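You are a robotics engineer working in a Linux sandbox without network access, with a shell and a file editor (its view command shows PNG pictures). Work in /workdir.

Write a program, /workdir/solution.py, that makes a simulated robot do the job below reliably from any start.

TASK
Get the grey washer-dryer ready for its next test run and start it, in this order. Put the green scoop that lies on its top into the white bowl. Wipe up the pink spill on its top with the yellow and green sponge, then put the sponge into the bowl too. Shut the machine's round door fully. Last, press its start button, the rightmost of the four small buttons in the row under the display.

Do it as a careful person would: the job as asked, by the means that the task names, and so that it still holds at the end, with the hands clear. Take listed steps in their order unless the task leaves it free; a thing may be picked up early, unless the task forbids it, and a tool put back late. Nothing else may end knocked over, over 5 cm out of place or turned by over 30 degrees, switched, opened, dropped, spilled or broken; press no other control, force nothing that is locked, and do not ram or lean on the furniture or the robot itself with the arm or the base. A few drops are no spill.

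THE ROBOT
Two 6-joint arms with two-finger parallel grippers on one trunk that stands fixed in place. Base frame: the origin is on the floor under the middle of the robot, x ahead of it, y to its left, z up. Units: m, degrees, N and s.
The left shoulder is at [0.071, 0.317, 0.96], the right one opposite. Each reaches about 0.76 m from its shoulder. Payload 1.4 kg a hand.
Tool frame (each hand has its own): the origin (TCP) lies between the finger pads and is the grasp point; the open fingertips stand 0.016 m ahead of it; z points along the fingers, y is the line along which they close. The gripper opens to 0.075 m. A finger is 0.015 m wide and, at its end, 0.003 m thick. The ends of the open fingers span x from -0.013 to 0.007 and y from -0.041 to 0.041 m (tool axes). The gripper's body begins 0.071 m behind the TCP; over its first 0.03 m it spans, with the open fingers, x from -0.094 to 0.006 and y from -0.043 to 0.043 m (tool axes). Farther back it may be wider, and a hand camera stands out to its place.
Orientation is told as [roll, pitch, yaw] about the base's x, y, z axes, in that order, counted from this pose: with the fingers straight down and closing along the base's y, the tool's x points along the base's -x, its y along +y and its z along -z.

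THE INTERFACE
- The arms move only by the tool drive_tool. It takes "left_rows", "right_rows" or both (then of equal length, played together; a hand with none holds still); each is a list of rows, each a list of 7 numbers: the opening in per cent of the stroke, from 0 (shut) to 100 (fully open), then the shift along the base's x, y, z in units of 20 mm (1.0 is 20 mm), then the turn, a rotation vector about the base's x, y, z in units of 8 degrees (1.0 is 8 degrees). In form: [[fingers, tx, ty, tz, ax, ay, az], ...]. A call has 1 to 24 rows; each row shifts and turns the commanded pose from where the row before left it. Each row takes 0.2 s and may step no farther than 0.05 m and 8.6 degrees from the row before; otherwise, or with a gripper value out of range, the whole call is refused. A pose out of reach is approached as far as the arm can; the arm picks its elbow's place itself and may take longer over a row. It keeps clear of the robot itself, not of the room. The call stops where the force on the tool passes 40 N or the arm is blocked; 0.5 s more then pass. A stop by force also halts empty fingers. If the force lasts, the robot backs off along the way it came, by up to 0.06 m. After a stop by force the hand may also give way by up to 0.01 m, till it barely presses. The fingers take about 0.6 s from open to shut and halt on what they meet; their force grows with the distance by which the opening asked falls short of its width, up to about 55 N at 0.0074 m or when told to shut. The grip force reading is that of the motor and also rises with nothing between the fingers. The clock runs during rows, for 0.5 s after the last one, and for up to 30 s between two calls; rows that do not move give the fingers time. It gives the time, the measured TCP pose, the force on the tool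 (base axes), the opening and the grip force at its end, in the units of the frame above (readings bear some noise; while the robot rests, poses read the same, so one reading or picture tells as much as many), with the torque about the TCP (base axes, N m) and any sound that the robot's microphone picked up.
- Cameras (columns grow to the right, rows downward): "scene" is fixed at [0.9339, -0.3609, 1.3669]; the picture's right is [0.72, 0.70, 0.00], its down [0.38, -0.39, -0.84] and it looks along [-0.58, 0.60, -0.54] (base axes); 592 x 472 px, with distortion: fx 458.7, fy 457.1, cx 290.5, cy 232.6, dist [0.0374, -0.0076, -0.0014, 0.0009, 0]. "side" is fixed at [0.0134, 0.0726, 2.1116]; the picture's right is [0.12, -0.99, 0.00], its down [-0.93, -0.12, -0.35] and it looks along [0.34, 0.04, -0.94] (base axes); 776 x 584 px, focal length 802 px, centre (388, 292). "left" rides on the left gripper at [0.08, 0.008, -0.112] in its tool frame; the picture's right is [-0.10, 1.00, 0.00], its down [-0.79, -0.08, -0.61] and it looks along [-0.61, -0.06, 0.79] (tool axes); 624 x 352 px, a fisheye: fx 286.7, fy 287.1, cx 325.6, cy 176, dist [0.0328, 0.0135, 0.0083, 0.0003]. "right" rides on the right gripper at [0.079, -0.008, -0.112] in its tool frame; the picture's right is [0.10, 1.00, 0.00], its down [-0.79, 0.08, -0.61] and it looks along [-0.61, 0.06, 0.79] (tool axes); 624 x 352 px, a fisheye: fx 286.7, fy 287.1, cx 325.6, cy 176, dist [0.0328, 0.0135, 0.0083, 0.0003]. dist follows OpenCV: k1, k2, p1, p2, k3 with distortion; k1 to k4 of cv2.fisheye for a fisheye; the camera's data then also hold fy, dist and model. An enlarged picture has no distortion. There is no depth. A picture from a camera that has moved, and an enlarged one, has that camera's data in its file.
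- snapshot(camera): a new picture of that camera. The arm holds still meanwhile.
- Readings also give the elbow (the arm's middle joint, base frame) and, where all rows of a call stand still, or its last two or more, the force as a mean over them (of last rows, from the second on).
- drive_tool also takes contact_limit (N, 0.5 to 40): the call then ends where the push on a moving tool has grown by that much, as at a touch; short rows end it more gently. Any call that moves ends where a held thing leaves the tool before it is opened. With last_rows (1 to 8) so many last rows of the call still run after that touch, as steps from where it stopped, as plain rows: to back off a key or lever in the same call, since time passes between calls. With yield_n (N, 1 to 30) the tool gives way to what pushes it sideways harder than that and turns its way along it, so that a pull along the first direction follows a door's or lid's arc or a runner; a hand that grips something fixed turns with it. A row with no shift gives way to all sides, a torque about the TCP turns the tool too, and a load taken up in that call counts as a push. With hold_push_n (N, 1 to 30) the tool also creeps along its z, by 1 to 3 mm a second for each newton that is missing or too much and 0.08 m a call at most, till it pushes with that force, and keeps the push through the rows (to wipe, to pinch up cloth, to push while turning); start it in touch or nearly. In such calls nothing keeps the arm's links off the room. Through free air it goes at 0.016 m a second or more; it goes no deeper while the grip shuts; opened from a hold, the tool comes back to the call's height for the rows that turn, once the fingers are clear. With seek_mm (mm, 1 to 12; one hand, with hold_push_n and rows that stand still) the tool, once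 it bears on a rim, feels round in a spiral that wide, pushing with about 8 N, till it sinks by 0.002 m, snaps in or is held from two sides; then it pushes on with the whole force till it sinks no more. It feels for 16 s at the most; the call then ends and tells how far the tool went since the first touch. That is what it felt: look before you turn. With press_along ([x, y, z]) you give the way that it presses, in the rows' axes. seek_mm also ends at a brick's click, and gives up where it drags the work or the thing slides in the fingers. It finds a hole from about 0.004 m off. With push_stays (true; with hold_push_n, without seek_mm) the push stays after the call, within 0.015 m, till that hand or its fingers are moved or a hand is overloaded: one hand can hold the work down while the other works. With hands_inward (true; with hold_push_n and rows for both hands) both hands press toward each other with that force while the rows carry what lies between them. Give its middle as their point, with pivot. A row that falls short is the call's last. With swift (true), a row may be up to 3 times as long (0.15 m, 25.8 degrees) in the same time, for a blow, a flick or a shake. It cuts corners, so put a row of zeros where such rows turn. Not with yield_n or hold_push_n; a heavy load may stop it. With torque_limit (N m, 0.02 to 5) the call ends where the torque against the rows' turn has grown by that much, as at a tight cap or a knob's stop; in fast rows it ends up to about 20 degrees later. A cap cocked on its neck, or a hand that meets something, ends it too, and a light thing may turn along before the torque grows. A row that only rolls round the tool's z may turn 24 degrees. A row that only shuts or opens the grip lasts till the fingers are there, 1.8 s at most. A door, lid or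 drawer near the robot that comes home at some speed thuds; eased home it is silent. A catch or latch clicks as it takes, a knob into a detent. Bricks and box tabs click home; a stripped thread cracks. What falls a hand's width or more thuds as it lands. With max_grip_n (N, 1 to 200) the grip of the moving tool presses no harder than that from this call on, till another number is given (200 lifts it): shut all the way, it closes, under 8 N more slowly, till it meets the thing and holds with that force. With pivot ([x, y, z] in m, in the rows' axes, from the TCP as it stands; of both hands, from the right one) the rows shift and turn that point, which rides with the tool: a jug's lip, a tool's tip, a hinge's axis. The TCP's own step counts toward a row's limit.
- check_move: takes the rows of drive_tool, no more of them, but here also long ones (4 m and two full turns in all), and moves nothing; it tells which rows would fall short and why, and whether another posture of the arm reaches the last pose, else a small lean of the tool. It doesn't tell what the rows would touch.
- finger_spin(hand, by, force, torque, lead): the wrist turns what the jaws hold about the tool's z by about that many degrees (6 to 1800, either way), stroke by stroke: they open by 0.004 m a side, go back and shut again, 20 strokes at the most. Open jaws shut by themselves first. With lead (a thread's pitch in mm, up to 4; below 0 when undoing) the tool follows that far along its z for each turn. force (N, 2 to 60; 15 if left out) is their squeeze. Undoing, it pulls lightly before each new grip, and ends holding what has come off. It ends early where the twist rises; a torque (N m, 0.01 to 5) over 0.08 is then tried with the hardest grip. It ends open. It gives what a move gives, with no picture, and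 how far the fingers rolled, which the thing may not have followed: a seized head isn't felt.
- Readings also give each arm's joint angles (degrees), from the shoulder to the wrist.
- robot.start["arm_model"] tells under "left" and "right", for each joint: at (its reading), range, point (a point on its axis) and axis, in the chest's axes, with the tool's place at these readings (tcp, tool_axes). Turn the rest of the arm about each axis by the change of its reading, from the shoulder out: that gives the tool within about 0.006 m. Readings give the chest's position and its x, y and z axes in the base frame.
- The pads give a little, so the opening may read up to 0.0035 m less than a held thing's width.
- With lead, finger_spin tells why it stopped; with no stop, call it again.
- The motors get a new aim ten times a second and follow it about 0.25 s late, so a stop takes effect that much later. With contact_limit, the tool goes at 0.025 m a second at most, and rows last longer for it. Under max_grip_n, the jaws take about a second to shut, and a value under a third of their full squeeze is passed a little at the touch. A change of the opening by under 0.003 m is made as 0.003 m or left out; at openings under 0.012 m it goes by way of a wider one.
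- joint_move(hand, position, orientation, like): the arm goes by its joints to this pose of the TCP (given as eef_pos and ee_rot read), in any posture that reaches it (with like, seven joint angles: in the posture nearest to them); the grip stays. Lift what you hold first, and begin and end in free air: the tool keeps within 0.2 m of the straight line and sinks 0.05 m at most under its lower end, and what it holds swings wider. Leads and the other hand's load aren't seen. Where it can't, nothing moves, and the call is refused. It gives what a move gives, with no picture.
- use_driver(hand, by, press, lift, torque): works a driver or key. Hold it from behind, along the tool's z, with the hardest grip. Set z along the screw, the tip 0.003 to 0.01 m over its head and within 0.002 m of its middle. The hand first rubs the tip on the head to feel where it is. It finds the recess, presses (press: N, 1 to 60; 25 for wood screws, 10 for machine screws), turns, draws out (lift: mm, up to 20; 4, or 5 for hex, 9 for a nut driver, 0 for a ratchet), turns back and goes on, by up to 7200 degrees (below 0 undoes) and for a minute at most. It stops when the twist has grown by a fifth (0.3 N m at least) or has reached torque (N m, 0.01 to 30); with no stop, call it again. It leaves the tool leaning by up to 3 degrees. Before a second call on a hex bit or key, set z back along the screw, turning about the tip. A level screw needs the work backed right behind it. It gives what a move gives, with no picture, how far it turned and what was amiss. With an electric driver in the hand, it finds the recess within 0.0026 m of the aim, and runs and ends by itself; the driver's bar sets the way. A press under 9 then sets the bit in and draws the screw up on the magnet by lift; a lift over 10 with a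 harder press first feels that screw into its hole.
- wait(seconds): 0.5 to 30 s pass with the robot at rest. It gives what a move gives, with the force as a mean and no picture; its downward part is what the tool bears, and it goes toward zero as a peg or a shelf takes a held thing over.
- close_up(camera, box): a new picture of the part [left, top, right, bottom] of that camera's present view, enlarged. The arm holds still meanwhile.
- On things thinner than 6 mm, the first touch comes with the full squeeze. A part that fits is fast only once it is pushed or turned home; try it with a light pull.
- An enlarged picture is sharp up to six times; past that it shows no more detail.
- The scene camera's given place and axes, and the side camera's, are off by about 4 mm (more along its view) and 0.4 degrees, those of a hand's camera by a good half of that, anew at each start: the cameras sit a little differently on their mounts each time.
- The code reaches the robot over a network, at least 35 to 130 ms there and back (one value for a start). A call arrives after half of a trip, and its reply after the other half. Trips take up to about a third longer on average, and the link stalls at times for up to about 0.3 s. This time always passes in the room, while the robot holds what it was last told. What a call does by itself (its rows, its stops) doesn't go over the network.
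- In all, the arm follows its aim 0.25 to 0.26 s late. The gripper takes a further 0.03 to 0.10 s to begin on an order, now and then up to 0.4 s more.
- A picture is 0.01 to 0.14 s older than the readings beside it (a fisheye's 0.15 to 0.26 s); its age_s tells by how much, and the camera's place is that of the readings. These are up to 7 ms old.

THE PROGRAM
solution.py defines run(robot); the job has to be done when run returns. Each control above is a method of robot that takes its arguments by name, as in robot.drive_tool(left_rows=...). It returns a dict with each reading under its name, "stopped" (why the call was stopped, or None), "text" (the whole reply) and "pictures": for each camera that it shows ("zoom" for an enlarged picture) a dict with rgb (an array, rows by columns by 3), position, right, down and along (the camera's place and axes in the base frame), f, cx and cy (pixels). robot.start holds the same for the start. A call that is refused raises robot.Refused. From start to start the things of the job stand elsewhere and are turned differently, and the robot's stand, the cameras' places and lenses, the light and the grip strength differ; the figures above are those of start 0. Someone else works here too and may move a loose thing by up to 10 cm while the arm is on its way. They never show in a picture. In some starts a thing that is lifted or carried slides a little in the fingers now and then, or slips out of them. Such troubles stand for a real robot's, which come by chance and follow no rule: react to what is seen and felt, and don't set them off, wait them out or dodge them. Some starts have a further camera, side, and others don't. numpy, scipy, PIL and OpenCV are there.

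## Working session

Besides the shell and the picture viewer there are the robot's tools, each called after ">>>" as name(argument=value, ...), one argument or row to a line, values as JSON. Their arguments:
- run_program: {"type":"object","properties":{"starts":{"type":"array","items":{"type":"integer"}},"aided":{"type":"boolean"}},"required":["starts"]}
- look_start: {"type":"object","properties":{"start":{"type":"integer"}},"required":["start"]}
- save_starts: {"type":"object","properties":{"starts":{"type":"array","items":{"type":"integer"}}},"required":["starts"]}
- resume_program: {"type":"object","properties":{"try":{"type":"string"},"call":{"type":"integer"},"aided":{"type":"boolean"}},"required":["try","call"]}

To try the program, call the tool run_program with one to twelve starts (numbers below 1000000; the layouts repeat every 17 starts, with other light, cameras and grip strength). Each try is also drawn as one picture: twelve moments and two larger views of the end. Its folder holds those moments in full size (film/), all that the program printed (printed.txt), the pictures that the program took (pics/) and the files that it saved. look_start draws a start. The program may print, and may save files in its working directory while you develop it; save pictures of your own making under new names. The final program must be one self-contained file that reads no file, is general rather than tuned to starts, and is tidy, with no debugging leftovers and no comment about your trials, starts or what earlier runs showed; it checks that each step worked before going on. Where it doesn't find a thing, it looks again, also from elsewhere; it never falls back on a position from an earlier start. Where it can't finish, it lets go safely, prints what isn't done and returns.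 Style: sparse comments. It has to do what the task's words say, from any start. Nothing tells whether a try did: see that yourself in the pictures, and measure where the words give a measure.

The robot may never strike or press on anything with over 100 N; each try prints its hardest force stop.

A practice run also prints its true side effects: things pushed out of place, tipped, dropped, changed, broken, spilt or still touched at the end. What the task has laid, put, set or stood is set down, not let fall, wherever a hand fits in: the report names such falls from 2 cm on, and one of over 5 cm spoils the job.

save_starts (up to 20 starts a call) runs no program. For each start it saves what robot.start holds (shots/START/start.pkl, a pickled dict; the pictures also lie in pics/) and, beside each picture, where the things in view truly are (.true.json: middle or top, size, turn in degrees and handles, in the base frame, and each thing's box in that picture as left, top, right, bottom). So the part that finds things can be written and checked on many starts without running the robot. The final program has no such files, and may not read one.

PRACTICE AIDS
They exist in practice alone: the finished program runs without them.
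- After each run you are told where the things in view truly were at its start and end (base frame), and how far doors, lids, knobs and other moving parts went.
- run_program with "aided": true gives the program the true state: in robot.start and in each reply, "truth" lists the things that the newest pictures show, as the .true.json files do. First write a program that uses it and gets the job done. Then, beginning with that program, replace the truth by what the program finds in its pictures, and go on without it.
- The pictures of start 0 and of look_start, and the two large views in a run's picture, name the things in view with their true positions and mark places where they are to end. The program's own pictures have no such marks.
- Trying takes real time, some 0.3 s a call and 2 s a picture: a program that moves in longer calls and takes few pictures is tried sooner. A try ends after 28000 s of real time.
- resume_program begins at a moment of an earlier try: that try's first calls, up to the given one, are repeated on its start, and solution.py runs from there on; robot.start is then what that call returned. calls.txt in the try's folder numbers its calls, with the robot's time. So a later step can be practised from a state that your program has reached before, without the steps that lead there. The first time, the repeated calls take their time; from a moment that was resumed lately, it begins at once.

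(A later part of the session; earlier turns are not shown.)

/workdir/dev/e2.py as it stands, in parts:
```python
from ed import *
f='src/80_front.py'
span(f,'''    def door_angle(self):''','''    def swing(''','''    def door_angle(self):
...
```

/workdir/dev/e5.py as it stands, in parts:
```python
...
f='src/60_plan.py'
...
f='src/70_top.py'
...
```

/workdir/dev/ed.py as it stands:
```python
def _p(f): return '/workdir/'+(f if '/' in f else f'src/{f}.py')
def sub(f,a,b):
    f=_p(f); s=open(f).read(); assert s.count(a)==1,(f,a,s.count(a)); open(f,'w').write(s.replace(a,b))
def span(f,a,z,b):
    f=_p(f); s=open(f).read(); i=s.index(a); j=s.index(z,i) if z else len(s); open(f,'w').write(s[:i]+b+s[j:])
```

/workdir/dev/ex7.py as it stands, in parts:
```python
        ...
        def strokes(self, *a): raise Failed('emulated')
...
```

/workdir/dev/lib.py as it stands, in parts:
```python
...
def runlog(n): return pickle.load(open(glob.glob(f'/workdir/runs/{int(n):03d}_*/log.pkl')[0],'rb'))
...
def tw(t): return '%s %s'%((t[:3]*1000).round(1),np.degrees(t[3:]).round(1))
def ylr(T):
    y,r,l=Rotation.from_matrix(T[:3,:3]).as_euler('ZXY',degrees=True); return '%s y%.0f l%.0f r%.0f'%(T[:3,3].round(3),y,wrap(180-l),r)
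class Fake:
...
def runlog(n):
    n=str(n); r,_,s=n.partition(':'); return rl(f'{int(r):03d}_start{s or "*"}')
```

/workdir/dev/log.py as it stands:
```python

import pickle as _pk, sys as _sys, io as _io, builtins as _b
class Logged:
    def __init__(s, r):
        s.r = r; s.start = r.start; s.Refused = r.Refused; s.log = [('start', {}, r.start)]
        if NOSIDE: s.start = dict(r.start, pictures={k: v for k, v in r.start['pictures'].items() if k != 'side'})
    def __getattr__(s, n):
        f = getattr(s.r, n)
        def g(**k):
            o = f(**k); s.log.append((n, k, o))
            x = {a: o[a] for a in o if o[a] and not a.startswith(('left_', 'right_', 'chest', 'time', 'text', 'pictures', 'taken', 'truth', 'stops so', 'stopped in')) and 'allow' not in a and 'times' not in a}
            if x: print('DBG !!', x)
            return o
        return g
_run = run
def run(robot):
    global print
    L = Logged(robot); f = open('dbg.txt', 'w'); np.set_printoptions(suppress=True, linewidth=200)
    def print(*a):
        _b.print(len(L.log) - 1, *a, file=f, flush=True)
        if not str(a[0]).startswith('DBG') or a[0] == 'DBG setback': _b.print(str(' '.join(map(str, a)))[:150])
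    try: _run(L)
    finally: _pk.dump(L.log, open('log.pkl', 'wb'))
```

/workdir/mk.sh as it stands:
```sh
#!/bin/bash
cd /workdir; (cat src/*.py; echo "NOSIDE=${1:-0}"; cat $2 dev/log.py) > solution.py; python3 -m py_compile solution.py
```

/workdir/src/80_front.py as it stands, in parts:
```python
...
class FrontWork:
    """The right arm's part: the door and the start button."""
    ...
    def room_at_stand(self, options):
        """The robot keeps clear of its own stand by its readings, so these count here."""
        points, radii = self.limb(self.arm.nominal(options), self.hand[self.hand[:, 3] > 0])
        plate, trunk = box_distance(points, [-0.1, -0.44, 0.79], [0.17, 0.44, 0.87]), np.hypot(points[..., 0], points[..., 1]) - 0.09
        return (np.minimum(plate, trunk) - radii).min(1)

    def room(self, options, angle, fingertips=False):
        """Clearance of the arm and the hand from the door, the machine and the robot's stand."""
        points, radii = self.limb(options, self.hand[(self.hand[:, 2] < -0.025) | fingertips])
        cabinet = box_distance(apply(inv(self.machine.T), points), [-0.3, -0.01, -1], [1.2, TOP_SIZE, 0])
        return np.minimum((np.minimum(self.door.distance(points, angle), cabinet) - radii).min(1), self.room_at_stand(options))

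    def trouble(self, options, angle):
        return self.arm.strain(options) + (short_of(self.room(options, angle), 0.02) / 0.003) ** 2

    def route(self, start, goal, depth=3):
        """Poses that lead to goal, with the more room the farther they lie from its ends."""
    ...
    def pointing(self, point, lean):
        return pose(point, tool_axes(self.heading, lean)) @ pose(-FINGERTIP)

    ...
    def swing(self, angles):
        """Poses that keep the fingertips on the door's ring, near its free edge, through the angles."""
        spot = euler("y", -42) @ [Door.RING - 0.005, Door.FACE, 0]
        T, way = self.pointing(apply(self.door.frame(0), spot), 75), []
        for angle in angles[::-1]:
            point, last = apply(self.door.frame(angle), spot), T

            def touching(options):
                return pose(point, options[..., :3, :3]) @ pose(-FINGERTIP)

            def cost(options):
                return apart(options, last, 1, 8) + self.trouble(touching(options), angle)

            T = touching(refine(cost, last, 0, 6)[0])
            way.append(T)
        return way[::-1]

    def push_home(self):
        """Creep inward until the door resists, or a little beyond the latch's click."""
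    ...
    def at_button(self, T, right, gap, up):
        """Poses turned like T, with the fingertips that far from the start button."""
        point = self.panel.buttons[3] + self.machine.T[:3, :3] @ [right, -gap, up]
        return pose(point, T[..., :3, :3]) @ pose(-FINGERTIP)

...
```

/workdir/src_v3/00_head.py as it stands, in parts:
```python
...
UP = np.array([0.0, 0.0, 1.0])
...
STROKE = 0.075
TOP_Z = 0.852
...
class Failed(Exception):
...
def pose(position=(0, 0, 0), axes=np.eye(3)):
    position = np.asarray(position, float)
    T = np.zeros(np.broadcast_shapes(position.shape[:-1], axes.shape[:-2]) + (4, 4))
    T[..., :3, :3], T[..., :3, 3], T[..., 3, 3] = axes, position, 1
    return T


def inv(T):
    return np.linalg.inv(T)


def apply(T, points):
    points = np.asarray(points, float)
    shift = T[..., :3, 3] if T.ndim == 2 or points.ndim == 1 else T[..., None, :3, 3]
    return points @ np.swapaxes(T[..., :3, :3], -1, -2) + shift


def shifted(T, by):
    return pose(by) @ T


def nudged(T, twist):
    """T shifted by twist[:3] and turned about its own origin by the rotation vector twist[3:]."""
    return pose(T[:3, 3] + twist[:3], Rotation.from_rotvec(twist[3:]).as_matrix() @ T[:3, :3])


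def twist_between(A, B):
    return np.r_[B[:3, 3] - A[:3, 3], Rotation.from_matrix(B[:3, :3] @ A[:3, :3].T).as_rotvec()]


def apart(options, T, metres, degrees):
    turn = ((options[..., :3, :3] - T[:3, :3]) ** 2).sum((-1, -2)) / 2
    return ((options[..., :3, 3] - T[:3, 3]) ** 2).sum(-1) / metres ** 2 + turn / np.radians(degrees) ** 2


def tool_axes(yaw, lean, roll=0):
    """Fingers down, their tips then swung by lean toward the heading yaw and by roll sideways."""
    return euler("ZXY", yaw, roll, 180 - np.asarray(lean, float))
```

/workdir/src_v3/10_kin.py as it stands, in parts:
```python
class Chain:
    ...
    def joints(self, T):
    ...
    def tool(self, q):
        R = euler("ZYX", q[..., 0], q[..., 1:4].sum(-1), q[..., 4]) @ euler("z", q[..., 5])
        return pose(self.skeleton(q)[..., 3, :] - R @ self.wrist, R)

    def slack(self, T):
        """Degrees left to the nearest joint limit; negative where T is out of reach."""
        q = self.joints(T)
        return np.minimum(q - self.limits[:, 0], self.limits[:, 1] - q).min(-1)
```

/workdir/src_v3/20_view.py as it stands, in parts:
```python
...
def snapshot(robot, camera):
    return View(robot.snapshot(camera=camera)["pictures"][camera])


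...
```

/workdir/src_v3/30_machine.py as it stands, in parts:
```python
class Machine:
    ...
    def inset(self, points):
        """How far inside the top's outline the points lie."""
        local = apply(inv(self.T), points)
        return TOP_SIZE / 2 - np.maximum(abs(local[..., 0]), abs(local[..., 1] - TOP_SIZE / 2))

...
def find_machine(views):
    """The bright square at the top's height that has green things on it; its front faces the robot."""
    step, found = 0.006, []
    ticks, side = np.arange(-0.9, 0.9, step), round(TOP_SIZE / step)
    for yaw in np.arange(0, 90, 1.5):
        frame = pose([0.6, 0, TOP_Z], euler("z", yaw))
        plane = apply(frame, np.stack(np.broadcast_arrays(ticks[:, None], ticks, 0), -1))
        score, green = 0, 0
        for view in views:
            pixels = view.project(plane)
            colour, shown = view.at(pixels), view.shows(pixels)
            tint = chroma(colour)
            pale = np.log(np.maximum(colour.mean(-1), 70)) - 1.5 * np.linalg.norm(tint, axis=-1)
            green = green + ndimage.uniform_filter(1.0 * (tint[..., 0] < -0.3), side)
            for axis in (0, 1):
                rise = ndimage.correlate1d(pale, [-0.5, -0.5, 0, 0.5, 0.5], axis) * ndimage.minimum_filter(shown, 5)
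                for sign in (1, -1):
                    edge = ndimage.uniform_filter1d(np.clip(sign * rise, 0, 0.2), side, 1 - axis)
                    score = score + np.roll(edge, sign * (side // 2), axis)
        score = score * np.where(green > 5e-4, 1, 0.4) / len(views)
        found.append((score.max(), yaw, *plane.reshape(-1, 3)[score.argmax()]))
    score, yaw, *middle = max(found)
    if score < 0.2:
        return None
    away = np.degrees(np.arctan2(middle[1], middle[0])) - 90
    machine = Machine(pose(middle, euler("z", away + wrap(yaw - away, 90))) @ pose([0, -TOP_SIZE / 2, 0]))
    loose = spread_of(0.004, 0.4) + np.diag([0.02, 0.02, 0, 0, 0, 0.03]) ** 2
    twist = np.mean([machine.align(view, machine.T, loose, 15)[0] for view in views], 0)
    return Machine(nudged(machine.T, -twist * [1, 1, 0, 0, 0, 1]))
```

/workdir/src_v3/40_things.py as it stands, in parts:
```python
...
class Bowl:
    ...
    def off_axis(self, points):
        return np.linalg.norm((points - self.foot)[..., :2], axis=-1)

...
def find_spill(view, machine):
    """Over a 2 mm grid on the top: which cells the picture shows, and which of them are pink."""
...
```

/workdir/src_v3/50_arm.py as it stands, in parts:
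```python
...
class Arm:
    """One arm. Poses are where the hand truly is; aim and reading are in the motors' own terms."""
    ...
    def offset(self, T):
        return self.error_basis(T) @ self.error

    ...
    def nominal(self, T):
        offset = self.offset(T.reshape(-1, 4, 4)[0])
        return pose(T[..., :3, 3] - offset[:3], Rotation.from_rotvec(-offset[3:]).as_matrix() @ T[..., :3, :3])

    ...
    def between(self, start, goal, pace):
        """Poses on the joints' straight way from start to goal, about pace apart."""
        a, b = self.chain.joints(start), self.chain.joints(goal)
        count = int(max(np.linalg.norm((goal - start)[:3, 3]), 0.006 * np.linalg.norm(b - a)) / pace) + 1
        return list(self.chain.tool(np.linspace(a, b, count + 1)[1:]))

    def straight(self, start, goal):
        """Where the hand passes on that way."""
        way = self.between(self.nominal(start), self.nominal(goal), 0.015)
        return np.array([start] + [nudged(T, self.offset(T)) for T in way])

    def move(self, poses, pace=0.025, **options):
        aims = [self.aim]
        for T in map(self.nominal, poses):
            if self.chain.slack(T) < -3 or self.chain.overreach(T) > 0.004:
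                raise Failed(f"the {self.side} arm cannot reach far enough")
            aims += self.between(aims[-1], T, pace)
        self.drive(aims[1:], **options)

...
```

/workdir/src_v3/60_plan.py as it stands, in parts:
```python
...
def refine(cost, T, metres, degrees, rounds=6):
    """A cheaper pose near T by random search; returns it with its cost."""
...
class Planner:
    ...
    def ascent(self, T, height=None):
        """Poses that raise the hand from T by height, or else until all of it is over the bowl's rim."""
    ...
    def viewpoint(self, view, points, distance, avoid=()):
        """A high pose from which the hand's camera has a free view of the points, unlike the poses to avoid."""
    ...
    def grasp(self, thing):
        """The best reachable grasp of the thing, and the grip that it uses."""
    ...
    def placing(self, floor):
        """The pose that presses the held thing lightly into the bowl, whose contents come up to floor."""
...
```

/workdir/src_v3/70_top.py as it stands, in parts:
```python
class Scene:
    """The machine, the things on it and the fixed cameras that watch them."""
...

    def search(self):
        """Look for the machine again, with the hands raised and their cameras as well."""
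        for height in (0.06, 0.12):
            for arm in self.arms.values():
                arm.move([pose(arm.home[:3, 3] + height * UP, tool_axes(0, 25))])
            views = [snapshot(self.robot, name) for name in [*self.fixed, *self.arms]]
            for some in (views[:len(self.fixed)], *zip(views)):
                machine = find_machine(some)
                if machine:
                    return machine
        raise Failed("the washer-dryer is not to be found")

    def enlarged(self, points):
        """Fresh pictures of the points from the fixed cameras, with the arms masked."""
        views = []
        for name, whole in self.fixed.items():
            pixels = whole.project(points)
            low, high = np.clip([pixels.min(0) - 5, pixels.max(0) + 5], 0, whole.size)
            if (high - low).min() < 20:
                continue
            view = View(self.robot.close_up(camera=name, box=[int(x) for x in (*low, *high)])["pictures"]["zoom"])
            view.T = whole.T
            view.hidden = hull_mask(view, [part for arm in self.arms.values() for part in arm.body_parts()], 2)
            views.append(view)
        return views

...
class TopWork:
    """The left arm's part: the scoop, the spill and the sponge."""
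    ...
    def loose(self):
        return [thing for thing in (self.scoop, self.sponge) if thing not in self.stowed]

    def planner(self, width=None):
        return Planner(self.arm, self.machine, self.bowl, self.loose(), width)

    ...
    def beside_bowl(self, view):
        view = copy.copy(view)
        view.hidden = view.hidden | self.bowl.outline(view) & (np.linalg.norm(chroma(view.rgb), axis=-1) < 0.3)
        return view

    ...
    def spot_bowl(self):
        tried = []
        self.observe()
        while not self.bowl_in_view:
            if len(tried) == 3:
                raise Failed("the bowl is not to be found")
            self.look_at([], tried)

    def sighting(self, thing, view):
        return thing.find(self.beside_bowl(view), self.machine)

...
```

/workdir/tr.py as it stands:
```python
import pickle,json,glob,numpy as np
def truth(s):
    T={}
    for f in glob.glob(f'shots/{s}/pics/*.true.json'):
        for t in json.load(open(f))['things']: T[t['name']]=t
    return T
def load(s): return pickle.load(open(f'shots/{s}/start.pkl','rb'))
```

```bash
cd /workdir/dev; cat > c3.py <<'E'
from lib import *
import multiprocessing as mp
def trial(a):
    s,i=a; L=runlog(f'16:{s}'); f=FrontWork(Scene(Fake(L[0][2]))); arm=f.arm; rnd=np.random.default_rng(i)
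    arm.error=rnd.normal(size=12)*np.sqrt(arm.spread.diagonal()); out=f'{s} {tw(arm.offset(arm.home))}'; arm.width=0
    def along(ps):
        W=np.vstack([arm.straight(a,b) for a,b in zip(ps,ps[1:])]); return W
    def st(W): return min(f.room_at_stand(T[None])[0] for T in W)*1e3
    for ang,m in ((23,11),(25,22),(25,25)):
        f.angle=ang; A=np.arange(ang+m,2.5,-3); way=f.swing(A); R=along([arm.home]+f.route(arm.home,way[0]))
        out+=' | %d: stand %.0f %.0f room %.0f %.0f sl %.0f'%(A[0],st(R),st(along(way)),f.room(R,25,True).min()*1e3,min(f.room(T[None],min(a,25))[0] for T,a in zip(way,A))*1e3,min(arm.slack(T) for T in [*R,*way]))
    f.angle=0; square=f.pointing(f.panel.buttons[3],82)
    def cost(o): return apart(o,square,1,10)+f.trouble(f.at_button(o,0,0,0),0)+f.trouble(f.at_button(o,0,0.05,0.025),0)
    T=refine(cost,square,0,6)[0]; wish=shifted(way[-1],-0.04*f.inward); B=refine(lambda o:apart(o,wish,0.005,8)+f.trouble(o,0),wish,0.004,4)[0]
    R=along([B]+f.route(B,f.at_button(T,0.012,0.05,0.025)))
    out+=' | panel %.0f %s %s'%(st(R),[round(st(f.at_button(T,0.012,0.05,h)[None])) for h in (0.025,0.01)],ylr(T)[-12:])
    return out
with mp.Pool(2) as p:
    for o in p.imap(trial,[(s,i) for s,n in ((22,6),(21,3),(27,2),(34,2)) for i in range(n)]): print(' '.join(o.split()),flush=True)
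E
OMP_NUM_THREADS=1 python3 c3.py
```

```text
22 [ 5.9 10.8 -5.8] [-0. 0. -0.6] | 34: stand 14 14 room 16 14 sl 15 | 47: stand -6 -6 room -4 -6 sl 17 | 50: stand -12 -12 room -9 -12 sl 17 | panel 19 [24, 13] ] y48 l72 r2
22 [ 5.1 0.9 -3.4] [-1.5 -1.8 -0.2] | 34: stand 15 15 room 9 15 sl 14 | 47: stand -3 -3 room -10 -3 sl 14 | 50: stand -9 -9 room -16 -9 sl 14 | panel 20 [24, 12] ] y49 l73 r2
22 [20.3 -2.5 1.3] [-4.1 -4.7 -2.4] | 34: stand 14 14 room 8 15 sl 12 | 47: stand -5 -4 room -16 -4 sl 12 | 50: stand -10 -10 room -23 -10 sl 12 | panel 19 [24, 13] ] y51 l72 r2
22 [-8.6 9.1 2. ] [ 3.8 -2.4 1.6] | 34: stand 16 16 room 9 16 sl 16 | 47: stand 1 0 room -7 0 sl 17 | 50: stand -4 -5 room -13 -5 sl 17 | panel 19 [25, 15] ] y47 l76 r1
22 [-16.1 7.8 -13.6] [3.5 2.6 0.9] | 34: stand 14 14 room 22 14 sl 16 | 47: stand -4 -4 room 1 -4 sl 18 | 50: stand -10 -9 room -3 -9 sl 18 | panel 19 [24, 11] ] y47 l75 r1
22 [ -5.1 -15.2 11.7] [-0.9 -0. -1.9] | 34: stand 14 14 room 19 14 sl 12 | 47: stand -4 -4 room -1 -4 sl 12 | 50: stand -10 -10 room -7 -10 sl 12 | panel 19 [25, 14] ] y50 l71 r2
21 [ 5.9 10.8 -5.7] [-0. 0. -0.6] | 34: stand 17 16 room 19 17 sl 11 | 47: stand 8 8 room 10 8 sl 11 | 50: stand 4 4 room 5 4 sl 11 | panel 29 [31, 29] ] y45 l82 r0
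21 [ 5.1 0.9 -3.6] [-1.6 -1.8 -0.2] | 34: stand 17 17 room 11 17 sl 12 | 47: stand 10 10 room 4 10 sl 12 | 50: stand 6 6 room 0 6 sl 12 | panel 36 [42, 38] ] y45 l82 r0
21 [20.2 -2.6 0.8] [-4.1 -4.7 -2.4] | 34: stand 17 17 room 12 17 sl 12 | 47: stand 9 9 room 3 9 sl 12 | 50: stand 5 5 room -3 5 sl 12 | panel 32 [37, 32] ] y45 l82 r0
27 [ 5.9 10.8 -5.8] [-0. 0. -0.6] | 34: stand 19 19 room 20 19 sl 11 | 47: stand 13 13 room 15 13 sl 12 | 50: stand 10 10 room 12 10 sl 12 | panel 58 [63, 58] ] y45 l82 r0
27 [ 5.1 0.9 -3.5] [-1.6 -1.8 -0.2] | 34: stand 20 20 room 14 20 sl 12 | 47: stand 14 14 room 8 14 sl 12 | 50: stand 12 12 room 6 12 sl 12 | panel 66 [72, 68] ] y45 l82 r0
34 [ 5.9 10.8 -5.8] [-0. 0. -0.6] | 34: stand 16 16 room 18 16 sl 11 | 47: stand 8 8 room 10 8 sl 11 | 50: stand 4 4 room 6 4 sl 11 | panel 28 [28, 25] y45 l81 r-0
34 [ 5.1 0.9 -3.6] [-1.6 -1.8 -0.2] | 34: stand 17 17 room 11 17 sl 12 | 47: stand 10 10 room 4 10 sl 11 | 50: stand 6 6 room 0 6 sl 11 | panel 37 [36, 35] ] y45 l82 r0
```

```bash
cd /workdir/dev; cat > t.py <<'E'
from ed import *
sub('80_front', """            T = touching(refine(cost, last, 0, 6)[0])
            way.append(T)
""", """            T = touching(refine(cost, last, 0, 6)[0])
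            if way and self.room_at_stand(T[None]) < 0.007:
                break
            way.append(T)
""")
span('70_top', '    def search(self):', '    def enlarged', '''    def search(self):
        """Look for the machine again, also with the cameras of the raised hands."""
        for height in (0.14, 0.2):
            for arm, yaw in zip(self.arms.values(), (-15, 45)):
                raised = shifted(arm.home, height * UP)
                arm.move([raised, pose(raised[:3, 3], tool_axes(yaw, 10))])
            for names in (self.fixed, self.arms):
                machine = find_machine([snapshot(self.robot, name) for name in names])
                if machine:
                    return machine
        raise Failed("the washer-dryer is not to be found")

''')
sub('30_machine', "    if score < 0.2:\n", "    print('DBG score', round(score, 3))\n    if score < 0.2:\n")
E
python3 t.py; cat > ex8.py <<'E'

def run(robot):
    global find_machine
    fm = find_machine
    def find_machine(views):
        m = fm(views); print('DBG machine', len(views), views[0].fisheye, m and m.T[:2].round(3).tolist())
    try: Scene(robot)
    except Failed as e: print(e)
E
cd ..; ./mk.sh 1 dev/ex8.py
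```

```text
(no output)
```

>>> run_program(
  starts=[19,22,34],
)

```text
start 19: the program ran to its end; ended at 0 s after 0 calls; force stops 0; side effects: sponge was laid on the spill, not wiped over it; picture: runs/020_start19/film.png
truly, at the start (base frame, m): powder scoop middle [0.651, 0.51, 0.866], turned -45.0 degrees; weighing bowl middle [0.626, 0.337, 0.902], turned -45.0 degrees; sponge middle [0.393, 0.528, 0.868]; grey washer-dryer door middle [0.338, 0.228, 0.552], turned to 25.0 degrees (shut 0.0, open 135.0); grey washer-dryer start button middle [0.44, 0.249, 0.784], slid to -0.0 (shut 0.0, open 0.002); grey washer-dryer program dial middle [0.312, 0.363, 0.797], turned to 45.0 degrees (shut 0.0, open 315.0); grey washer-dryer prewash button middle [0.416, 0.273, 0.784], slid to -0.0 (shut 0.0, open 0.002); slim washer temperature dial middle [-0.149, 0.881, 0.762], turned to 30.0 degrees (shut -90.0, open 90.0)
truly, at the end (base frame, m): powder scoop middle [0.651, 0.51, 0.866], turned -45.0 degrees; weighing bowl middle [0.626, 0.337, 0.902], turned -45.0 degrees; sponge middle [0.393, 0.528, 0.868]; grey washer-dryer door middle [0.338, 0.228, 0.552], turned to 25.0 degrees (shut 0.0, open 135.0); grey washer-dryer start button middle [0.44, 0.249, 0.784], slid to -0.0 (shut 0.0, open 0.002); grey washer-dryer program dial middle [0.312, 0.363, 0.797], turned to 45.0 degrees (shut 0.0, open 315.0); grey washer-dryer prewash button middle [0.416, 0.273, 0.784], slid to -0.0 (shut 0.0, open 0.002); slim washer temperature dial middle [-0.149, 0.881, 0.762], turned to 30.0 degrees (shut -90.0, open 90.0)
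truly, parts that move: grey washer-dryer door turns from 0 (shut) to 135 (open) degrees: 25 at the start, 25 to 25 on the way, 25 at the end; grey washer-dryer start button slides from 0 (shut) to 2 (open) mm: -0 at the start, -0 to -0 on the way, -0 at the end; grey washer-dryer program dial turns from 0 (shut) to 315 (open) degrees: 45 at the start, 45 to 45 on the way, 45 at the end; grey washer-dryer prewash button slides from 0 (shut) to 2 (open) mm: -0 at the start, -0 to -0 on the way, -0 at the end; slim washer temperature dial turns from -90 (shut) to 90 (open) degrees: 30 at the start, 30 to 30 on the way, 30 at the end
the left arm cannot reach far enough

start 22: the program ran to its end; ended at 4 s after 1 calls; force stops 0; side effects: sponge was laid on the spill, not wiped over it; picture: runs/020_start22/film.png
truly, at the start (base frame, m): powder scoop middle [0.581, 0.51, 0.866], turned -45.0 degrees; weighing bowl middle [0.556, 0.337, 0.902], turned -45.0 degrees; sponge middle [0.322, 0.528, 0.868]; grey washer-dryer door middle [0.267, 0.228, 0.552], turned to 25.0 degrees (shut 0.0, open 135.0); grey washer-dryer start button middle [0.369, 0.249, 0.784], slid to -0.0 (shut 0.0, open 0.002); grey washer-dryer power button middle [0.209, 0.408, 0.817], slid to -0.0 (shut 0.0, open 0.002); grey washer-dryer program dial middle [0.241, 0.363, 0.797], turned to 45.0 degrees (shut 0.0, open 315.0); grey washer-dryer delay button middle [0.297, 0.321, 0.784], slid to -0.0 (shut 0.0, open 0.002); grey washer-dryer rinse plus button middle [0.321, 0.297, 0.784], slid to -0.0 (shut 0.0, open 0.002); masking tape strip middle [0.33, 0.289, 0.831], turned -45.0 degrees; grey washer-dryer prewash button middle [0.345, 0.273, 0.784], slid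 to -0.0 (shut 0.0, open 0.002)
truly, at the end (base frame, m): powder scoop middle [0.581, 0.51, 0.866], turned -45.0 degrees; weighing bowl middle [0.556, 0.337, 0.902], turned -45.0 degrees; sponge middle [0.322, 0.528, 0.868]; grey washer-dryer door middle [0.267, 0.228, 0.552], turned to 25.0 degrees (shut 0.0, open 135.0); grey washer-dryer start button middle [0.369, 0.249, 0.784], slid to -0.0 (shut 0.0, open 0.002); grey washer-dryer power button middle [0.209, 0.408, 0.817], slid to -0.0 (shut 0.0, open 0.002); grey washer-dryer program dial middle [0.241, 0.363, 0.797], turned to 45.0 degrees (shut 0.0, open 315.0); grey washer-dryer delay button middle [0.297, 0.321, 0.784], slid to -0.0 (shut 0.0, open 0.002); masking tape strip middle [0.33, 0.289, 0.831], turned -45.0 degrees; grey washer-dryer rinse plus button middle [0.321, 0.297, 0.784], slid to -0.0 (shut 0.0, open 0.002); grey washer-dryer prewash button middle [0.345, 0.273, 0.784], slid to -0.0 (shut 0.0, open 0.002)
truly, parts that move: grey washer-dryer door turns from 0 (shut) to 135 (open) degrees: 25 at the start, 25 to 25 on the way, 25 at the end; grey washer-dryer start button slides from 0 (shut) to 2 (open) mm: -0 at the start, -0 to -0 on the way, -0 at the end; grey washer-dryer power button slides from 0 (shut) to 2 (open) mm: -0 at the start, -0 to -0 on the way, -0 at the end; grey washer-dryer program dial turns from 0 (shut) to 315 (open) degrees: 45 at the start, 45 to 45 on the way, 45 at the end; grey washer-dryer delay button slides from 0 (shut) to 2 (open) mm: -0 at the start, -0 to -0 on the way, -0 at the end; grey washer-dryer rinse plus button slides from 0 (shut) to 2 (open) mm: -0 at the start, -0 to -0 on the way, -0 at the end; grey washer-dryer prewash button slides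 from 0 (shut) to 2 (open) mm: -0 at the start, -0 to -0 on the way, -0 at the end
the left arm fell short

start 34: the program ran to its end; ended at 0 s after 0 calls; force stops 0; side effects: sponge was laid on the spill, not wiped over it; picture: runs/020_start34/film.png
truly, at the start (base frame, m): powder scoop middle [0.651, 0.439, 0.866], turned -45.0 degrees; weighing bowl middle [0.626, 0.266, 0.902], turned -45.0 degrees; sponge middle [0.393, 0.457, 0.868]; grey washer-dryer door middle [0.338, 0.157, 0.552], turned to 25.0 degrees (shut 0.0, open 135.0); grey washer-dryer start button middle [0.44, 0.178, 0.784], slid to -0.0 (shut 0.0, open 0.002); grey washer-dryer program dial middle [0.312, 0.292, 0.797], turned to 45.0 degrees (shut 0.0, open 315.0); grey washer-dryer delay button middle [0.367, 0.25, 0.784], slid to -0.0 (shut 0.0, open 0.002); grey washer-dryer drum light button middle [0.527, 0.091, 0.814], slid to -0.0 (shut 0.0, open 0.002); grey washer-dryer rinse plus button middle [0.392, 0.226, 0.784], slid to -0.0 (shut 0.0, open 0.002); masking tape strip middle [0.401, 0.219, 0.831], turned -45.0 degrees; grey washer-dryer spin dial middle [0.486, 0.121, 0.796], turned to 30.0 degrees (shut -90.0, open 90.0); slim washer temperature dial middle [-0.149, 0.81, 0.762], turned to 30.0 degrees (shut -90.0, open 90.0)
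truly, at the end (base frame, m): powder scoop middle [0.651, 0.439, 0.866], turned -45.0 degrees; weighing bowl middle [0.626, 0.266, 0.902], turned -45.0 degrees; sponge middle [0.393, 0.457, 0.868]; grey washer-dryer door middle [0.338, 0.157, 0.552], turned to 25.0 degrees (shut 0.0, open 135.0); grey washer-dryer start button middle [0.44, 0.178, 0.784], slid to -0.0 (shut 0.0, open 0.002); grey washer-dryer program dial middle [0.312, 0.292, 0.797], turned to 45.0 degrees (shut 0.0, open 315.0); grey washer-dryer delay button middle [0.367, 0.25, 0.784], slid to -0.0 (shut 0.0, open 0.002); grey washer-dryer drum light button middle [0.527, 0.091, 0.814], slid to -0.0 (shut 0.0, open 0.002); grey washer-dryer rinse plus button middle [0.392, 0.226, 0.784], slid to -0.0 (shut 0.0, open 0.002); masking tape strip middle [0.401, 0.219, 0.831], turned -45.0 degrees; grey washer-dryer spin dial middle [0.486, 0.121, 0.796], turned to 30.0 degrees (shut -90.0, open 90.0); slim washer temperature dial middle [-0.149, 0.81, 0.762], turned to 30.0 degrees (shut -90.0, open 90.0)
truly, parts that move: grey washer-dryer door turns from 0 (shut) to 135 (open) degrees: 25 at the start, 25 to 25 on the way, 25 at the end; grey washer-dryer start button slides from 0 (shut) to 2 (open) mm: -0 at the start, -0 to -0 on the way, -0 at the end; grey washer-dryer program dial turns from 0 (shut) to 315 (open) degrees: 45 at the start, 45 to 45 on the way, 45 at the end; grey washer-dryer delay button slides from 0 (shut) to 2 (open) mm: -0 at the start, -0 to -0 on the way, -0 at the end; grey washer-dryer drum light button slides from 0 (shut) to 2 (open) mm: -0 at the start, -0 to -0 on the way, -0 at the end; grey washer-dryer rinse plus button slides from 0 (shut) to 2 (open)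 mm: -0 at the start, -0 to -0 on the way, -0 at the end; grey washer-dryer spin dial turns from -90 (shut) to 90 (open) degrees: 30 at the start, 30 to 30 on the way, 30 at the end; slim washer temperature dial turns from -90 (shut) to 90 (open) degrees: 30 at the start, 30 to 30 on the way, 30 at the end
the left arm cannot reach far enough
```

```bash
cd /workdir; cut -c1-150 runs/020_*/dbg.txt | paste - - ; cd dev; cat > t.py <<'E'
from lib import *
from PIL import Image
ims=[]
for s in (19,22,34):
    L=runlog(f'20:{s}'); r=[cv2.resize(np.array(o['pictures'][k['camera']]['rgb']),None,fx=.55,fy=.55) for n,k,o in L if n=='snapshot' and k['camera'] in('left','right')]
    ims.append(np.hstack(r))
Image.fromarray(np.vstack(ims).astype(np.uint8)).save('/workdir/pics/m.png')
E
python3 t.py
```

```text
0 DBG score 0.676	0 DBG machine 1 False [[0.707, 0.708, 0.0, 0.407], [-0.708, 0.707, 0.0, 0.291]]
0 the left arm cannot reach far enough	0 DBG score 0.64
0 DBG machine 1 False [[0.708, 0.706, 0.0, 0.337], [-0.706, 0.708, 0.0, 0.278]]	1 DBG !! {'left hand out of reach, approached as far as the arm can': 'row 11 (row 11: joint 4 at its end (1 is at the shoulder); short by 0.013 m and
1 the left arm fell short	0 DBG score 0.684
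0 DBG machine 1 False [[0.707, 0.707, 0.0, 0.403], [-0.707, 0.707, 0.0, 0.212]]	0 the left arm cannot reach far enoughTraceback (most recent call last):
  File "/workdir/dev/t.py", line 6, in <module>
    ims.append(np.hstack(r))
               ~~~~~~~~~^^^
    return _nx.concatenate(arrs, 1, dtype=dtype, casting=casting)
           ~~~~~~~~~~~~~~~^^^^^^^^^^^^^^^^^^^^^^^^^^^^^^^^^^^^^^^
ValueError: need at least one array to concatenate
```

View /workdir/pics/m.png

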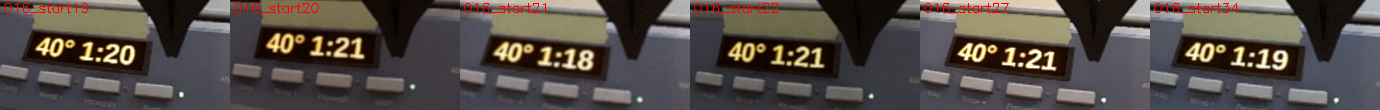

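```bash
cd /workdir/dev; cp t.py t2.py; cat > t.py <<'E'
from ed import *
span('70_top', '        for height in (0.14, 0.2):', '            for names in', '''        for yaws in ((15, 50), (-15, 20)):
            for arm, yaw in zip(self.arms.values(), yaws):
                headings = (arm.chain.joints(arm.reading)[0], yaw)
                arm.move(arm.chain.tool(np.array([[heading, -5, 75, 90, 0, 0] for heading in headings])))
''')
E
python3 t.py; cd ..; ./mk.sh 1 dev/ex8.py; rm pics/m.png
```

```text
(no output)
```

>>> run_program(
  starts=[19,22],
)

```text
start 19: the program ran to its end; ended at 26 s after 11 calls; force stops 0; side effects: sponge was laid on the spill, not wiped over it; picture: runs/021_start19/film.png
truly, at the start (base frame, m): powder scoop middle [0.651, 0.51, 0.866], turned -45.0 degrees; weighing bowl middle [0.626, 0.337, 0.902], turned -45.0 degrees; sponge middle [0.393, 0.528, 0.868]; grey washer-dryer door middle [0.338, 0.228, 0.552], turned to 25.0 degrees (shut 0.0, open 135.0); grey washer-dryer start button middle [0.44, 0.249, 0.784], slid to -0.0 (shut 0.0, open 0.002); grey washer-dryer program dial middle [0.312, 0.363, 0.797], turned to 45.0 degrees (shut 0.0, open 315.0); grey washer-dryer prewash button middle [0.416, 0.273, 0.784], slid to -0.0 (shut 0.0, open 0.002); slim washer temperature dial middle [-0.149, 0.881, 0.762], turned to 30.0 degrees (shut -90.0, open 90.0)
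truly, at the end (base frame, m): powder scoop middle [0.651, 0.51, 0.866], turned -45.0 degrees; weighing bowl middle [0.626, 0.337, 0.902], turned -45.0 degrees; sponge middle [0.393, 0.528, 0.868]; grey washer-dryer door middle [0.338, 0.228, 0.552], turned to 25.0 degrees (shut 0.0, open 135.0); grey washer-dryer start button middle [0.44, 0.249, 0.784], slid to -0.0 (shut 0.0, open 0.002); masking tape strip middle [0.401, 0.289, 0.831], turned -45.0 degrees; grey washer-dryer rinse plus button middle [0.392, 0.297, 0.784], slid to -0.0 (shut 0.0, open 0.002); grey washer-dryer prewash button middle [0.416, 0.273, 0.784], slid to -0.0 (shut 0.0, open 0.002); grey washer-dryer delay button middle [0.367, 0.321, 0.784], slid to -0.0 (shut 0.0, open 0.002); grey washer-dryer program dial middle [0.312, 0.363, 0.797], turned to 45.0 degrees (shut 0.0, open 315.0); grey washer-dryer power button middle [0.28, 0.408, 0.817], slid to -0.0 (shut 0.0, open 0.002); grey washer-dryer spin dial middle [0.486, 0.192, 0.796], turned to 30.0 degrees (shut -90.0, open 90.0); grey washer-dryer drum light button middle [0.527, 0.162, 0.814], slid to -0.0 (shut 0.0, open 0.002)
truly, parts that move: grey washer-dryer door turns from 0 (shut) to 135 (open) degrees: 25 at the start, 25 to 25 on the way, 25 at the end; grey washer-dryer start button slides from 0 (shut) to 2 (open) mm: -0 at the start, -0 to -0 on the way, -0 at the end; grey washer-dryer program dial turns from 0 (shut) to 315 (open) degrees: 45 at the start, 45 to 45 on the way, 45 at the end; grey washer-dryer prewash button slides from 0 (shut) to 2 (open) mm: -0 at the start, -0 to -0 on the way, -0 at the end; slim washer temperature dial turns from -90 (shut) to 90 (open) degrees: 30 at the start, 30 to 30 on the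 way, 30 at the end; grey washer-dryer spin dial turns from -90 (shut) to 90 (open) degrees: 30 at the start, 30 to 30 on the way, 30 at the end; grey washer-dryer drum light button slides from 0 (shut) to 2 (open) mm: -0 at the start, -0 to -0 on the way, -0 at the end; grey washer-dryer power button slides from 0 (shut) to 2 (open) mm: -0 at the start, -0 to -0 on the way, -0 at the end
the washer-dryer is not to be found

start 22: the program ran to its end; ended at 25 s after 11 calls; force stops 0; side effects: sponge was laid on the spill, not wiped over it; picture: runs/021_start22/film.png
truly, at the start (base frame, m): powder scoop middle [0.581, 0.51, 0.866], turned -45.0 degrees; weighing bowl middle [0.556, 0.337, 0.902], turned -45.0 degrees; sponge middle [0.322, 0.528, 0.868]; grey washer-dryer door middle [0.267, 0.228, 0.552], turned to 25.0 degrees (shut 0.0, open 135.0); grey washer-dryer start button middle [0.369, 0.249, 0.784], slid to -0.0 (shut 0.0, open 0.002); grey washer-dryer power button middle [0.209, 0.408, 0.817], slid to -0.0 (shut 0.0, open 0.002); grey washer-dryer program dial middle [0.241, 0.363, 0.797], turned to 45.0 degrees (shut 0.0, open 315.0); grey washer-dryer delay button middle [0.297, 0.321, 0.784], slid to -0.0 (shut 0.0, open 0.002); grey washer-dryer rinse plus button middle [0.321, 0.297, 0.784], slid to -0.0 (shut 0.0, open 0.002); masking tape strip middle [0.33, 0.289, 0.831], turned -45.0 degrees; grey washer-dryer prewash button middle [0.345, 0.273, 0.784], slid to -0.0 (shut 0.0, open 0.002)
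truly, at the end (base frame, m): powder scoop middle [0.581, 0.51, 0.866], turned -45.0 degrees; weighing bowl middle [0.556, 0.337, 0.902], turned -45.0 degrees; sponge middle [0.322, 0.528, 0.868]; grey washer-dryer door middle [0.267, 0.228, 0.552], turned to 25.0 degrees (shut 0.0, open 135.0); grey washer-dryer start button middle [0.369, 0.249, 0.784], slid to -0.0 (shut 0.0, open 0.002); masking tape strip middle [0.33, 0.289, 0.831], turned -45.0 degrees; grey washer-dryer prewash button middle [0.345, 0.273, 0.784], slid to -0.0 (shut 0.0, open 0.002); grey washer-dryer spin dial middle [0.416, 0.192, 0.796], turned to 30.0 degrees (shut -90.0, open 90.0); grey washer-dryer rinse plus button middle [0.321, 0.297, 0.784], slid to -0.0 (shut 0.0, open 0.002); grey washer-dryer drum light button middle [0.456, 0.162, 0.814], slid to -0.0 (shut 0.0, open 0.002); grey washer-dryer delay button middle [0.297, 0.321, 0.784], slid to -0.0 (shut 0.0, open 0.002); grey washer-dryer program dial middle [0.241, 0.363, 0.797], turned to 45.0 degrees (shut 0.0, open 315.0); grey washer-dryer power button middle [0.209, 0.408, 0.817], slid to -0.0 (shut 0.0, open 0.002)
truly, parts that move: grey washer-dryer door turns from 0 (shut) to 135 (open) degrees: 25 at the start, 25 to 25 on the way, 25 at the end; grey washer-dryer start button slides from 0 (shut) to 2 (open) mm: -0 at the start, -0 to -0 on the way, -0 at the end; grey washer-dryer power button slides from 0 (shut) to 2 (open) mm: -0 at the start, -0 to -0 on the way, -0 at the end; grey washer-dryer program dial turns from 0 (shut) to 315 (open) degrees: 45 at the start, 45 to 45 on the way, 45 at the end; grey washer-dryer delay button slides from 0 (shut) to 2 (open) mm: -0 at the start, -0 to -0 on the way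, -0 at the end; grey washer-dryer rinse plus button slides from 0 (shut) to 2 (open) mm: -0 at the start, -0 to -0 on the way, -0 at the end; grey washer-dryer prewash button slides from 0 (shut) to 2 (open) mm: -0 at the start, -0 to -0 on the way, -0 at the end; grey washer-dryer spin dial turns from -90 (shut) to 90 (open) degrees: 30 at the start, 30 to 30 on the way, 30 at the end
the washer-dryer is not to be found
```

```bash
cd /workdir; cut -c1-150 runs/021_*/dbg.txt | paste - - ; cd dev; sed -i 's/(19,22,34)/(19,22)/; s/20:/21:/' t2.py; python3 t2.py
```

```text
0 DBG score 0.676	0 DBG machine 1 False [[0.707, 0.708, 0.0, 0.407], [-0.708, 0.707, 0.0, 0.291]]
4 DBG score 0.676	4 DBG machine 1 False [[0.707, 0.707, 0.0, 0.408], [-0.707, 0.707, 0.0, 0.291]]
6 DBG score 0.335	6 DBG machine 2 True [[0.662, 0.75, 0.0, 0.402], [-0.75, 0.662, 0.0, 0.333]]
9 DBG score 0.678	9 DBG machine 1 False [[0.707, 0.707, 0.0, 0.408], [-0.707, 0.707, 0.0, 0.291]]
11 DBG score 0.263	11 DBG machine 2 True [[0.739, 0.674, 0.0, 0.412], [-0.674, 0.739, 0.0, 0.272]]
11 the washer-dryer is not to be found	0 DBG score 0.64
0 DBG machine 1 False [[0.708, 0.706, 0.0, 0.337], [-0.706, 0.708, 0.0, 0.278]]	4 DBG score 0.632
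4 DBG machine 1 False [[0.708, 0.706, 0.0, 0.337], [-0.706, 0.708, 0.0, 0.278]]	6 DBG score 0.35
6 DBG machine 2 True [[0.722, 0.692, 0.0, 0.342], [-0.692, 0.722, 0.0, 0.3]]	9 DBG score 0.625
9 DBG machine 1 False [[0.707, 0.707, 0.0, 0.337], [-0.707, 0.707, 0.0, 0.278]]	11 DBG score 0.212
11 DBG machine 2 True [[0.74, 0.672, 0.0, 0.339], [-0.672, 0.74, 0.0, 0.27]]	11 the washer-dryer is not to be found
```

```bash
cd /workdir/dev; cat > ex8.py <<'E'

def run(robot):
    top = TopWork(Scene(robot)); arm, M = top.arm, top.machine; top.spot_bowl()
    for t in top.loose(): t.T = max((top.sighting(t, v) for v in top.views), key=lambda f: f[0])[1]
    base = [t.T for t in top.loose()]; home = arm.reading; bowl0 = top.bowl; bad = n = 0
    dirt = top.cells[np.any([find_spill(top.beside_bowl(v), M)[1] for v in top.views], 0)]
    def check(tag, poses):
        nonlocal bad, n
        poses = [arm.nominal(T) for T in poses]; poses = poses[::-(len(poses) // 16 + 1)][::-1]
        aims = [home] + arm.between(home, poses[0], 0.15) + poses[1:]
        o = robot.check_move(left_rows=[[100, *map(float, twist_between(a, b) / Arm.ROW)] for a, b in zip(aims, aims[1:])][:24]); n += 1
        if 'short' in o['text']: bad += 1; print('DBG bad', tag, poses[-1][:3, 3].round(3), min(arm.chain.slack(T) for T in poses).round(), o['text'][28:200])
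        arm.reading = poses[-1]
    for i in range(45):
        rnd = np.random.default_rng(i); top.scoop.T, top.sponge.T = base; top.bowl = bowl0; arm.reading = home; top.stowed = []
        for _ in range(200):
            a = rnd.uniform(0, 7); d = rnd.uniform(0.06, 0.1) * np.array([np.cos(a), np.sin(a), 0])
            if i % 3 == 2:
                b = Bowl(bowl0.foot + d)
                if M.inset(b.foot) > 0.07 and min(b.off_axis(apply(t.T, t.points)).min() for t in top.loose()) > 0.095 and b.off_axis(dirt).min() > 0.06: top.bowl = b; break
            else:
                t = top.loose()[i % 3]; X = nudged(t.T, np.r_[d, 0, 0, rnd.uniform(-.7, .7)]); P = apply(X, t.points)
                if M.inset(P).min() > 0.005 and top.bowl.off_axis(P).min() > 0.095: t.T = X; break
        tag = f'{i} {"scoop sponge bowl".split()[i % 3]} {(d @ M.T[:3, :3] * 100)[:2].round()}'
        try:
            for t, w in ((top.scoop, 0.015), (top.sponge, 0.041)):
                arm.held, arm.width = None, 0.075; pl = top.planner()
                check(tag + ' view ' + t.name, pl.route(pl.viewpoint(top.view, apply(t.T, t.points[::5]), 0.22)))
                G, g = pl.grasp(t); way = pl.ascent(G, 0.05); check(tag + ' grasp ' + t.name, pl.route(way[-1]) + way[::-1])
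                arm.held, arm.in_hand, arm.width = t, inv(G) @ t.T, w; pl = top.planner()
                if t is top.sponge:
                    for lane in pl.strokes(t.T, dirt): check(tag + ' lane', pl.route(shifted(lane[0], 0.02 * UP)) + list(shifted(lane, -0.01 * UP)) + [shifted(lane[0], 0.02 * UP)])
                    check(tag + ' survey', pl.route(pl.viewpoint(top.view, dirt[::20], 0.22)))
                pl = top.planner(min(w + t.release, STROKE)); way = pl.ascent(pl.placing(TOP_Z + 0.028 * len(top.stowed)))
                check(tag + ' put ' + t.name, pl.route(way[-1]) + way[::-1]); arm.reading = arm.nominal(way[-1]); top.stowed.append(t)
        except Exception as e: print('DBG bad', tag, repr(e))
    print(n, bad)
E
cd ..; ./mk.sh 0 dev/ex8.py
```

```text
(no output)
```

>>> run_program(
  starts=[22,27],
)

```text
start 22: the program ran to its end; ended at 248 s after 408 calls; force stops 0; side effects: sponge was laid on the spill, not wiped over it; picture: runs/022_start22/film.png
truly, at the start (base frame, m): powder scoop middle [0.581, 0.51, 0.866], turned -45.0 degrees; weighing bowl middle [0.556, 0.337, 0.902], turned -45.0 degrees; sponge middle [0.322, 0.528, 0.868]; grey washer-dryer door middle [0.267, 0.228, 0.552], turned to 25.0 degrees (shut 0.0, open 135.0); grey washer-dryer start button middle [0.369, 0.249, 0.784], slid to -0.0 (shut 0.0, open 0.002); grey washer-dryer power button middle [0.209, 0.408, 0.817], slid to -0.0 (shut 0.0, open 0.002); grey washer-dryer program dial middle [0.241, 0.363, 0.797], turned to 45.0 degrees (shut 0.0, open 315.0); grey washer-dryer delay button middle [0.297, 0.321, 0.784], slid to -0.0 (shut 0.0, open 0.002); grey washer-dryer rinse plus button middle [0.321, 0.297, 0.784],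 slid to -0.0 (shut 0.0, open 0.002); masking tape strip middle [0.33, 0.289, 0.831], turned -45.0 degrees; grey washer-dryer prewash button middle [0.345, 0.273, 0.784], slid to -0.0 (shut 0.0, open 0.002)
truly, at the end (base frame, m): powder scoop middle [0.581, 0.51, 0.866], turned -45.0 degrees; weighing bowl middle [0.556, 0.337, 0.902], turned -45.0 degrees; sponge middle [0.322, 0.528, 0.868]; grey washer-dryer door middle [0.267, 0.228, 0.552], turned to 25.0 degrees (shut 0.0, open 135.0); grey washer-dryer start button middle [0.369, 0.249, 0.784], slid to -0.0 (shut 0.0, open 0.002); grey washer-dryer power button middle [0.209, 0.408, 0.817], slid to -0.0 (shut 0.0, open 0.002); grey washer-dryer program dial middle [0.241, 0.363, 0.797], turned to 45.0 degrees (shut 0.0, open 315.0); grey washer-dryer delay button middle [0.297, 0.321, 0.784], slid to -0.0 (shut 0.0, open 0.002); grey washer-dryer rinse plus button middle [0.321, 0.297, 0.784], slid to -0.0 (shut 0.0, open 0.002); masking tape strip middle [0.33, 0.289, 0.831], turned -45.0 degrees; grey washer-dryer prewash button middle [0.345, 0.273, 0.784], slid to -0.0 (shut 0.0, open 0.002)
truly, parts that move: grey washer-dryer door turns from 0 (shut) to 135 (open) degrees: 25 at the start, 25 to 25 on the way, 25 at the end; grey washer-dryer start button slides from 0 (shut) to 2 (open) mm: -0 at the start, -0 to -0 on the way, -0 at the end; grey washer-dryer power button slides from 0 (shut) to 2 (open) mm: -0 at the start, -0 to -0 on the way, -0 at the end; grey washer-dryer program dial turns from 0 (shut) to 315 (open) degrees: 45 at the start, 45 to 45 on the way, 45 at the end; grey washer-dryer delay button slides from 0 (shut) to 2 (open) mm: -0 at the start, -0 to -0 on the way,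 -0 at the end; grey washer-dryer rinse plus button slides from 0 (shut) to 2 (open) mm: -0 at the start, -0 to -0 on the way, -0 at the end; grey washer-dryer prewash button slides from 0 (shut) to 2 (open) mm: -0 at the start, -0 to -0 on the way, -0 at the end
405 0

start 27: the program ran to its end; ended at 261 s after 397 calls; force stops 0; side effects: sponge was laid on the spill, not wiped over it; picture: runs/022_start27/film.png
truly, at the start (base frame, m): powder scoop middle [0.687, 0.474, 0.866], turned -45.0 degrees; weighing bowl middle [0.662, 0.301, 0.902], turned -45.0 degrees; sponge middle [0.429, 0.492, 0.868]; grey washer-dryer door middle [0.373, 0.192, 0.552], turned to 25.0 degrees (shut 0.0, open 135.0); grey washer-dryer start button middle [0.475, 0.213, 0.784], slid to -0.0 (shut 0.0, open 0.002); grey washer-dryer power button middle [0.315, 0.373, 0.817], slid to -0.0 (shut 0.0, open 0.002); grey washer-dryer program dial middle [0.347, 0.327, 0.797], turned to 45.0 degrees (shut 0.0, open 315.0); grey washer-dryer delay button middle [0.403, 0.285, 0.784], slid to -0.0 (shut 0.0, open 0.002); grey washer-dryer rinse plus button middle [0.427, 0.261, 0.784], slid to -0.0 (shut 0.0, open 0.002); masking tape strip middle [0.436, 0.254, 0.831], turned -45.0 degrees; slim washer temperature dial middle [-0.113, 0.846, 0.762], turned to 30.0 degrees (shut -90.0, open 90.0); grey washer-dryer prewash button middle [0.451, 0.237, 0.784], slid to -0.0 (shut 0.0, open 0.002)
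truly, at the end (base frame, m): powder scoop middle [0.687, 0.474, 0.866], turned -45.0 degrees; weighing bowl middle [0.662, 0.301, 0.902], turned -45.0 degrees; sponge middle [0.429, 0.492, 0.868]; grey washer-dryer door middle [0.373, 0.192, 0.552], turned to 25.0 degrees (shut 0.0, open 135.0); grey washer-dryer start button middle [0.475, 0.213, 0.784], slid to -0.0 (shut 0.0, open 0.002); grey washer-dryer power button middle [0.315, 0.373, 0.817], slid to -0.0 (shut 0.0, open 0.002); grey washer-dryer program dial middle [0.347, 0.327, 0.797], turned to 45.0 degrees (shut 0.0, open 315.0); grey washer-dryer delay button middle [0.403, 0.285, 0.784], slid to -0.0 (shut 0.0, open 0.002); grey washer-dryer rinse plus button middle [0.427, 0.261, 0.784], slid to -0.0 (shut 0.0, open 0.002); masking tape strip middle [0.436, 0.254, 0.831], turned -45.0 degrees; slim washer temperature dial middle [-0.113, 0.846, 0.762], turned to 30.0 degrees (shut -90.0, open 90.0); grey washer-dryer prewash button middle [0.451, 0.237, 0.784], slid to -0.0 (shut 0.0, open 0.002)
truly, parts that move: grey washer-dryer door turns from 0 (shut) to 135 (open) degrees: 25 at the start, 25 to 25 on the way, 25 at the end; grey washer-dryer start button slides from 0 (shut) to 2 (open) mm: -0 at the start, -0 to -0 on the way, -0 at the end; grey washer-dryer power button slides from 0 (shut) to 2 (open) mm: -0 at the start, -0 to -0 on the way, -0 at the end; grey washer-dryer program dial turns from 0 (shut) to 315 (open) degrees: 45 at the start, 45 to 45 on the way, 45 at the end; grey washer-dryer delay button slides from 0 (shut) to 2 (open) mm: -0 at the start, -0 to -0 on the way, -0 at the end; grey washer-dryer rinse plus button slides from 0 (shut) to 2 (open) mm: -0 at the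 start, -0 to -0 on the way, -0 at the end; slim washer temperature dial turns from -90 (shut) to 90 (open) degrees: 30 at the start, 30 to 30 on the way, 30 at the end; grey washer-dryer prewash button slides from 0 (shut) to 2 (open) mm: -0 at the start, -0 to -0 on the way, -0 at the end
394 0
```

```bash
cd /workdir; grep bad runs/022_*/dbg.txt | cut -c10-240 | sed 's/dbg.txt//'
```

```text
start27/:4 DBG bad 0 scoop [6. 7.] Failed('there is no way to grasp the scoop')
start27/:131 DBG bad 15 scoop [4. 7.] Failed('there is no way to grasp the scoop')
```

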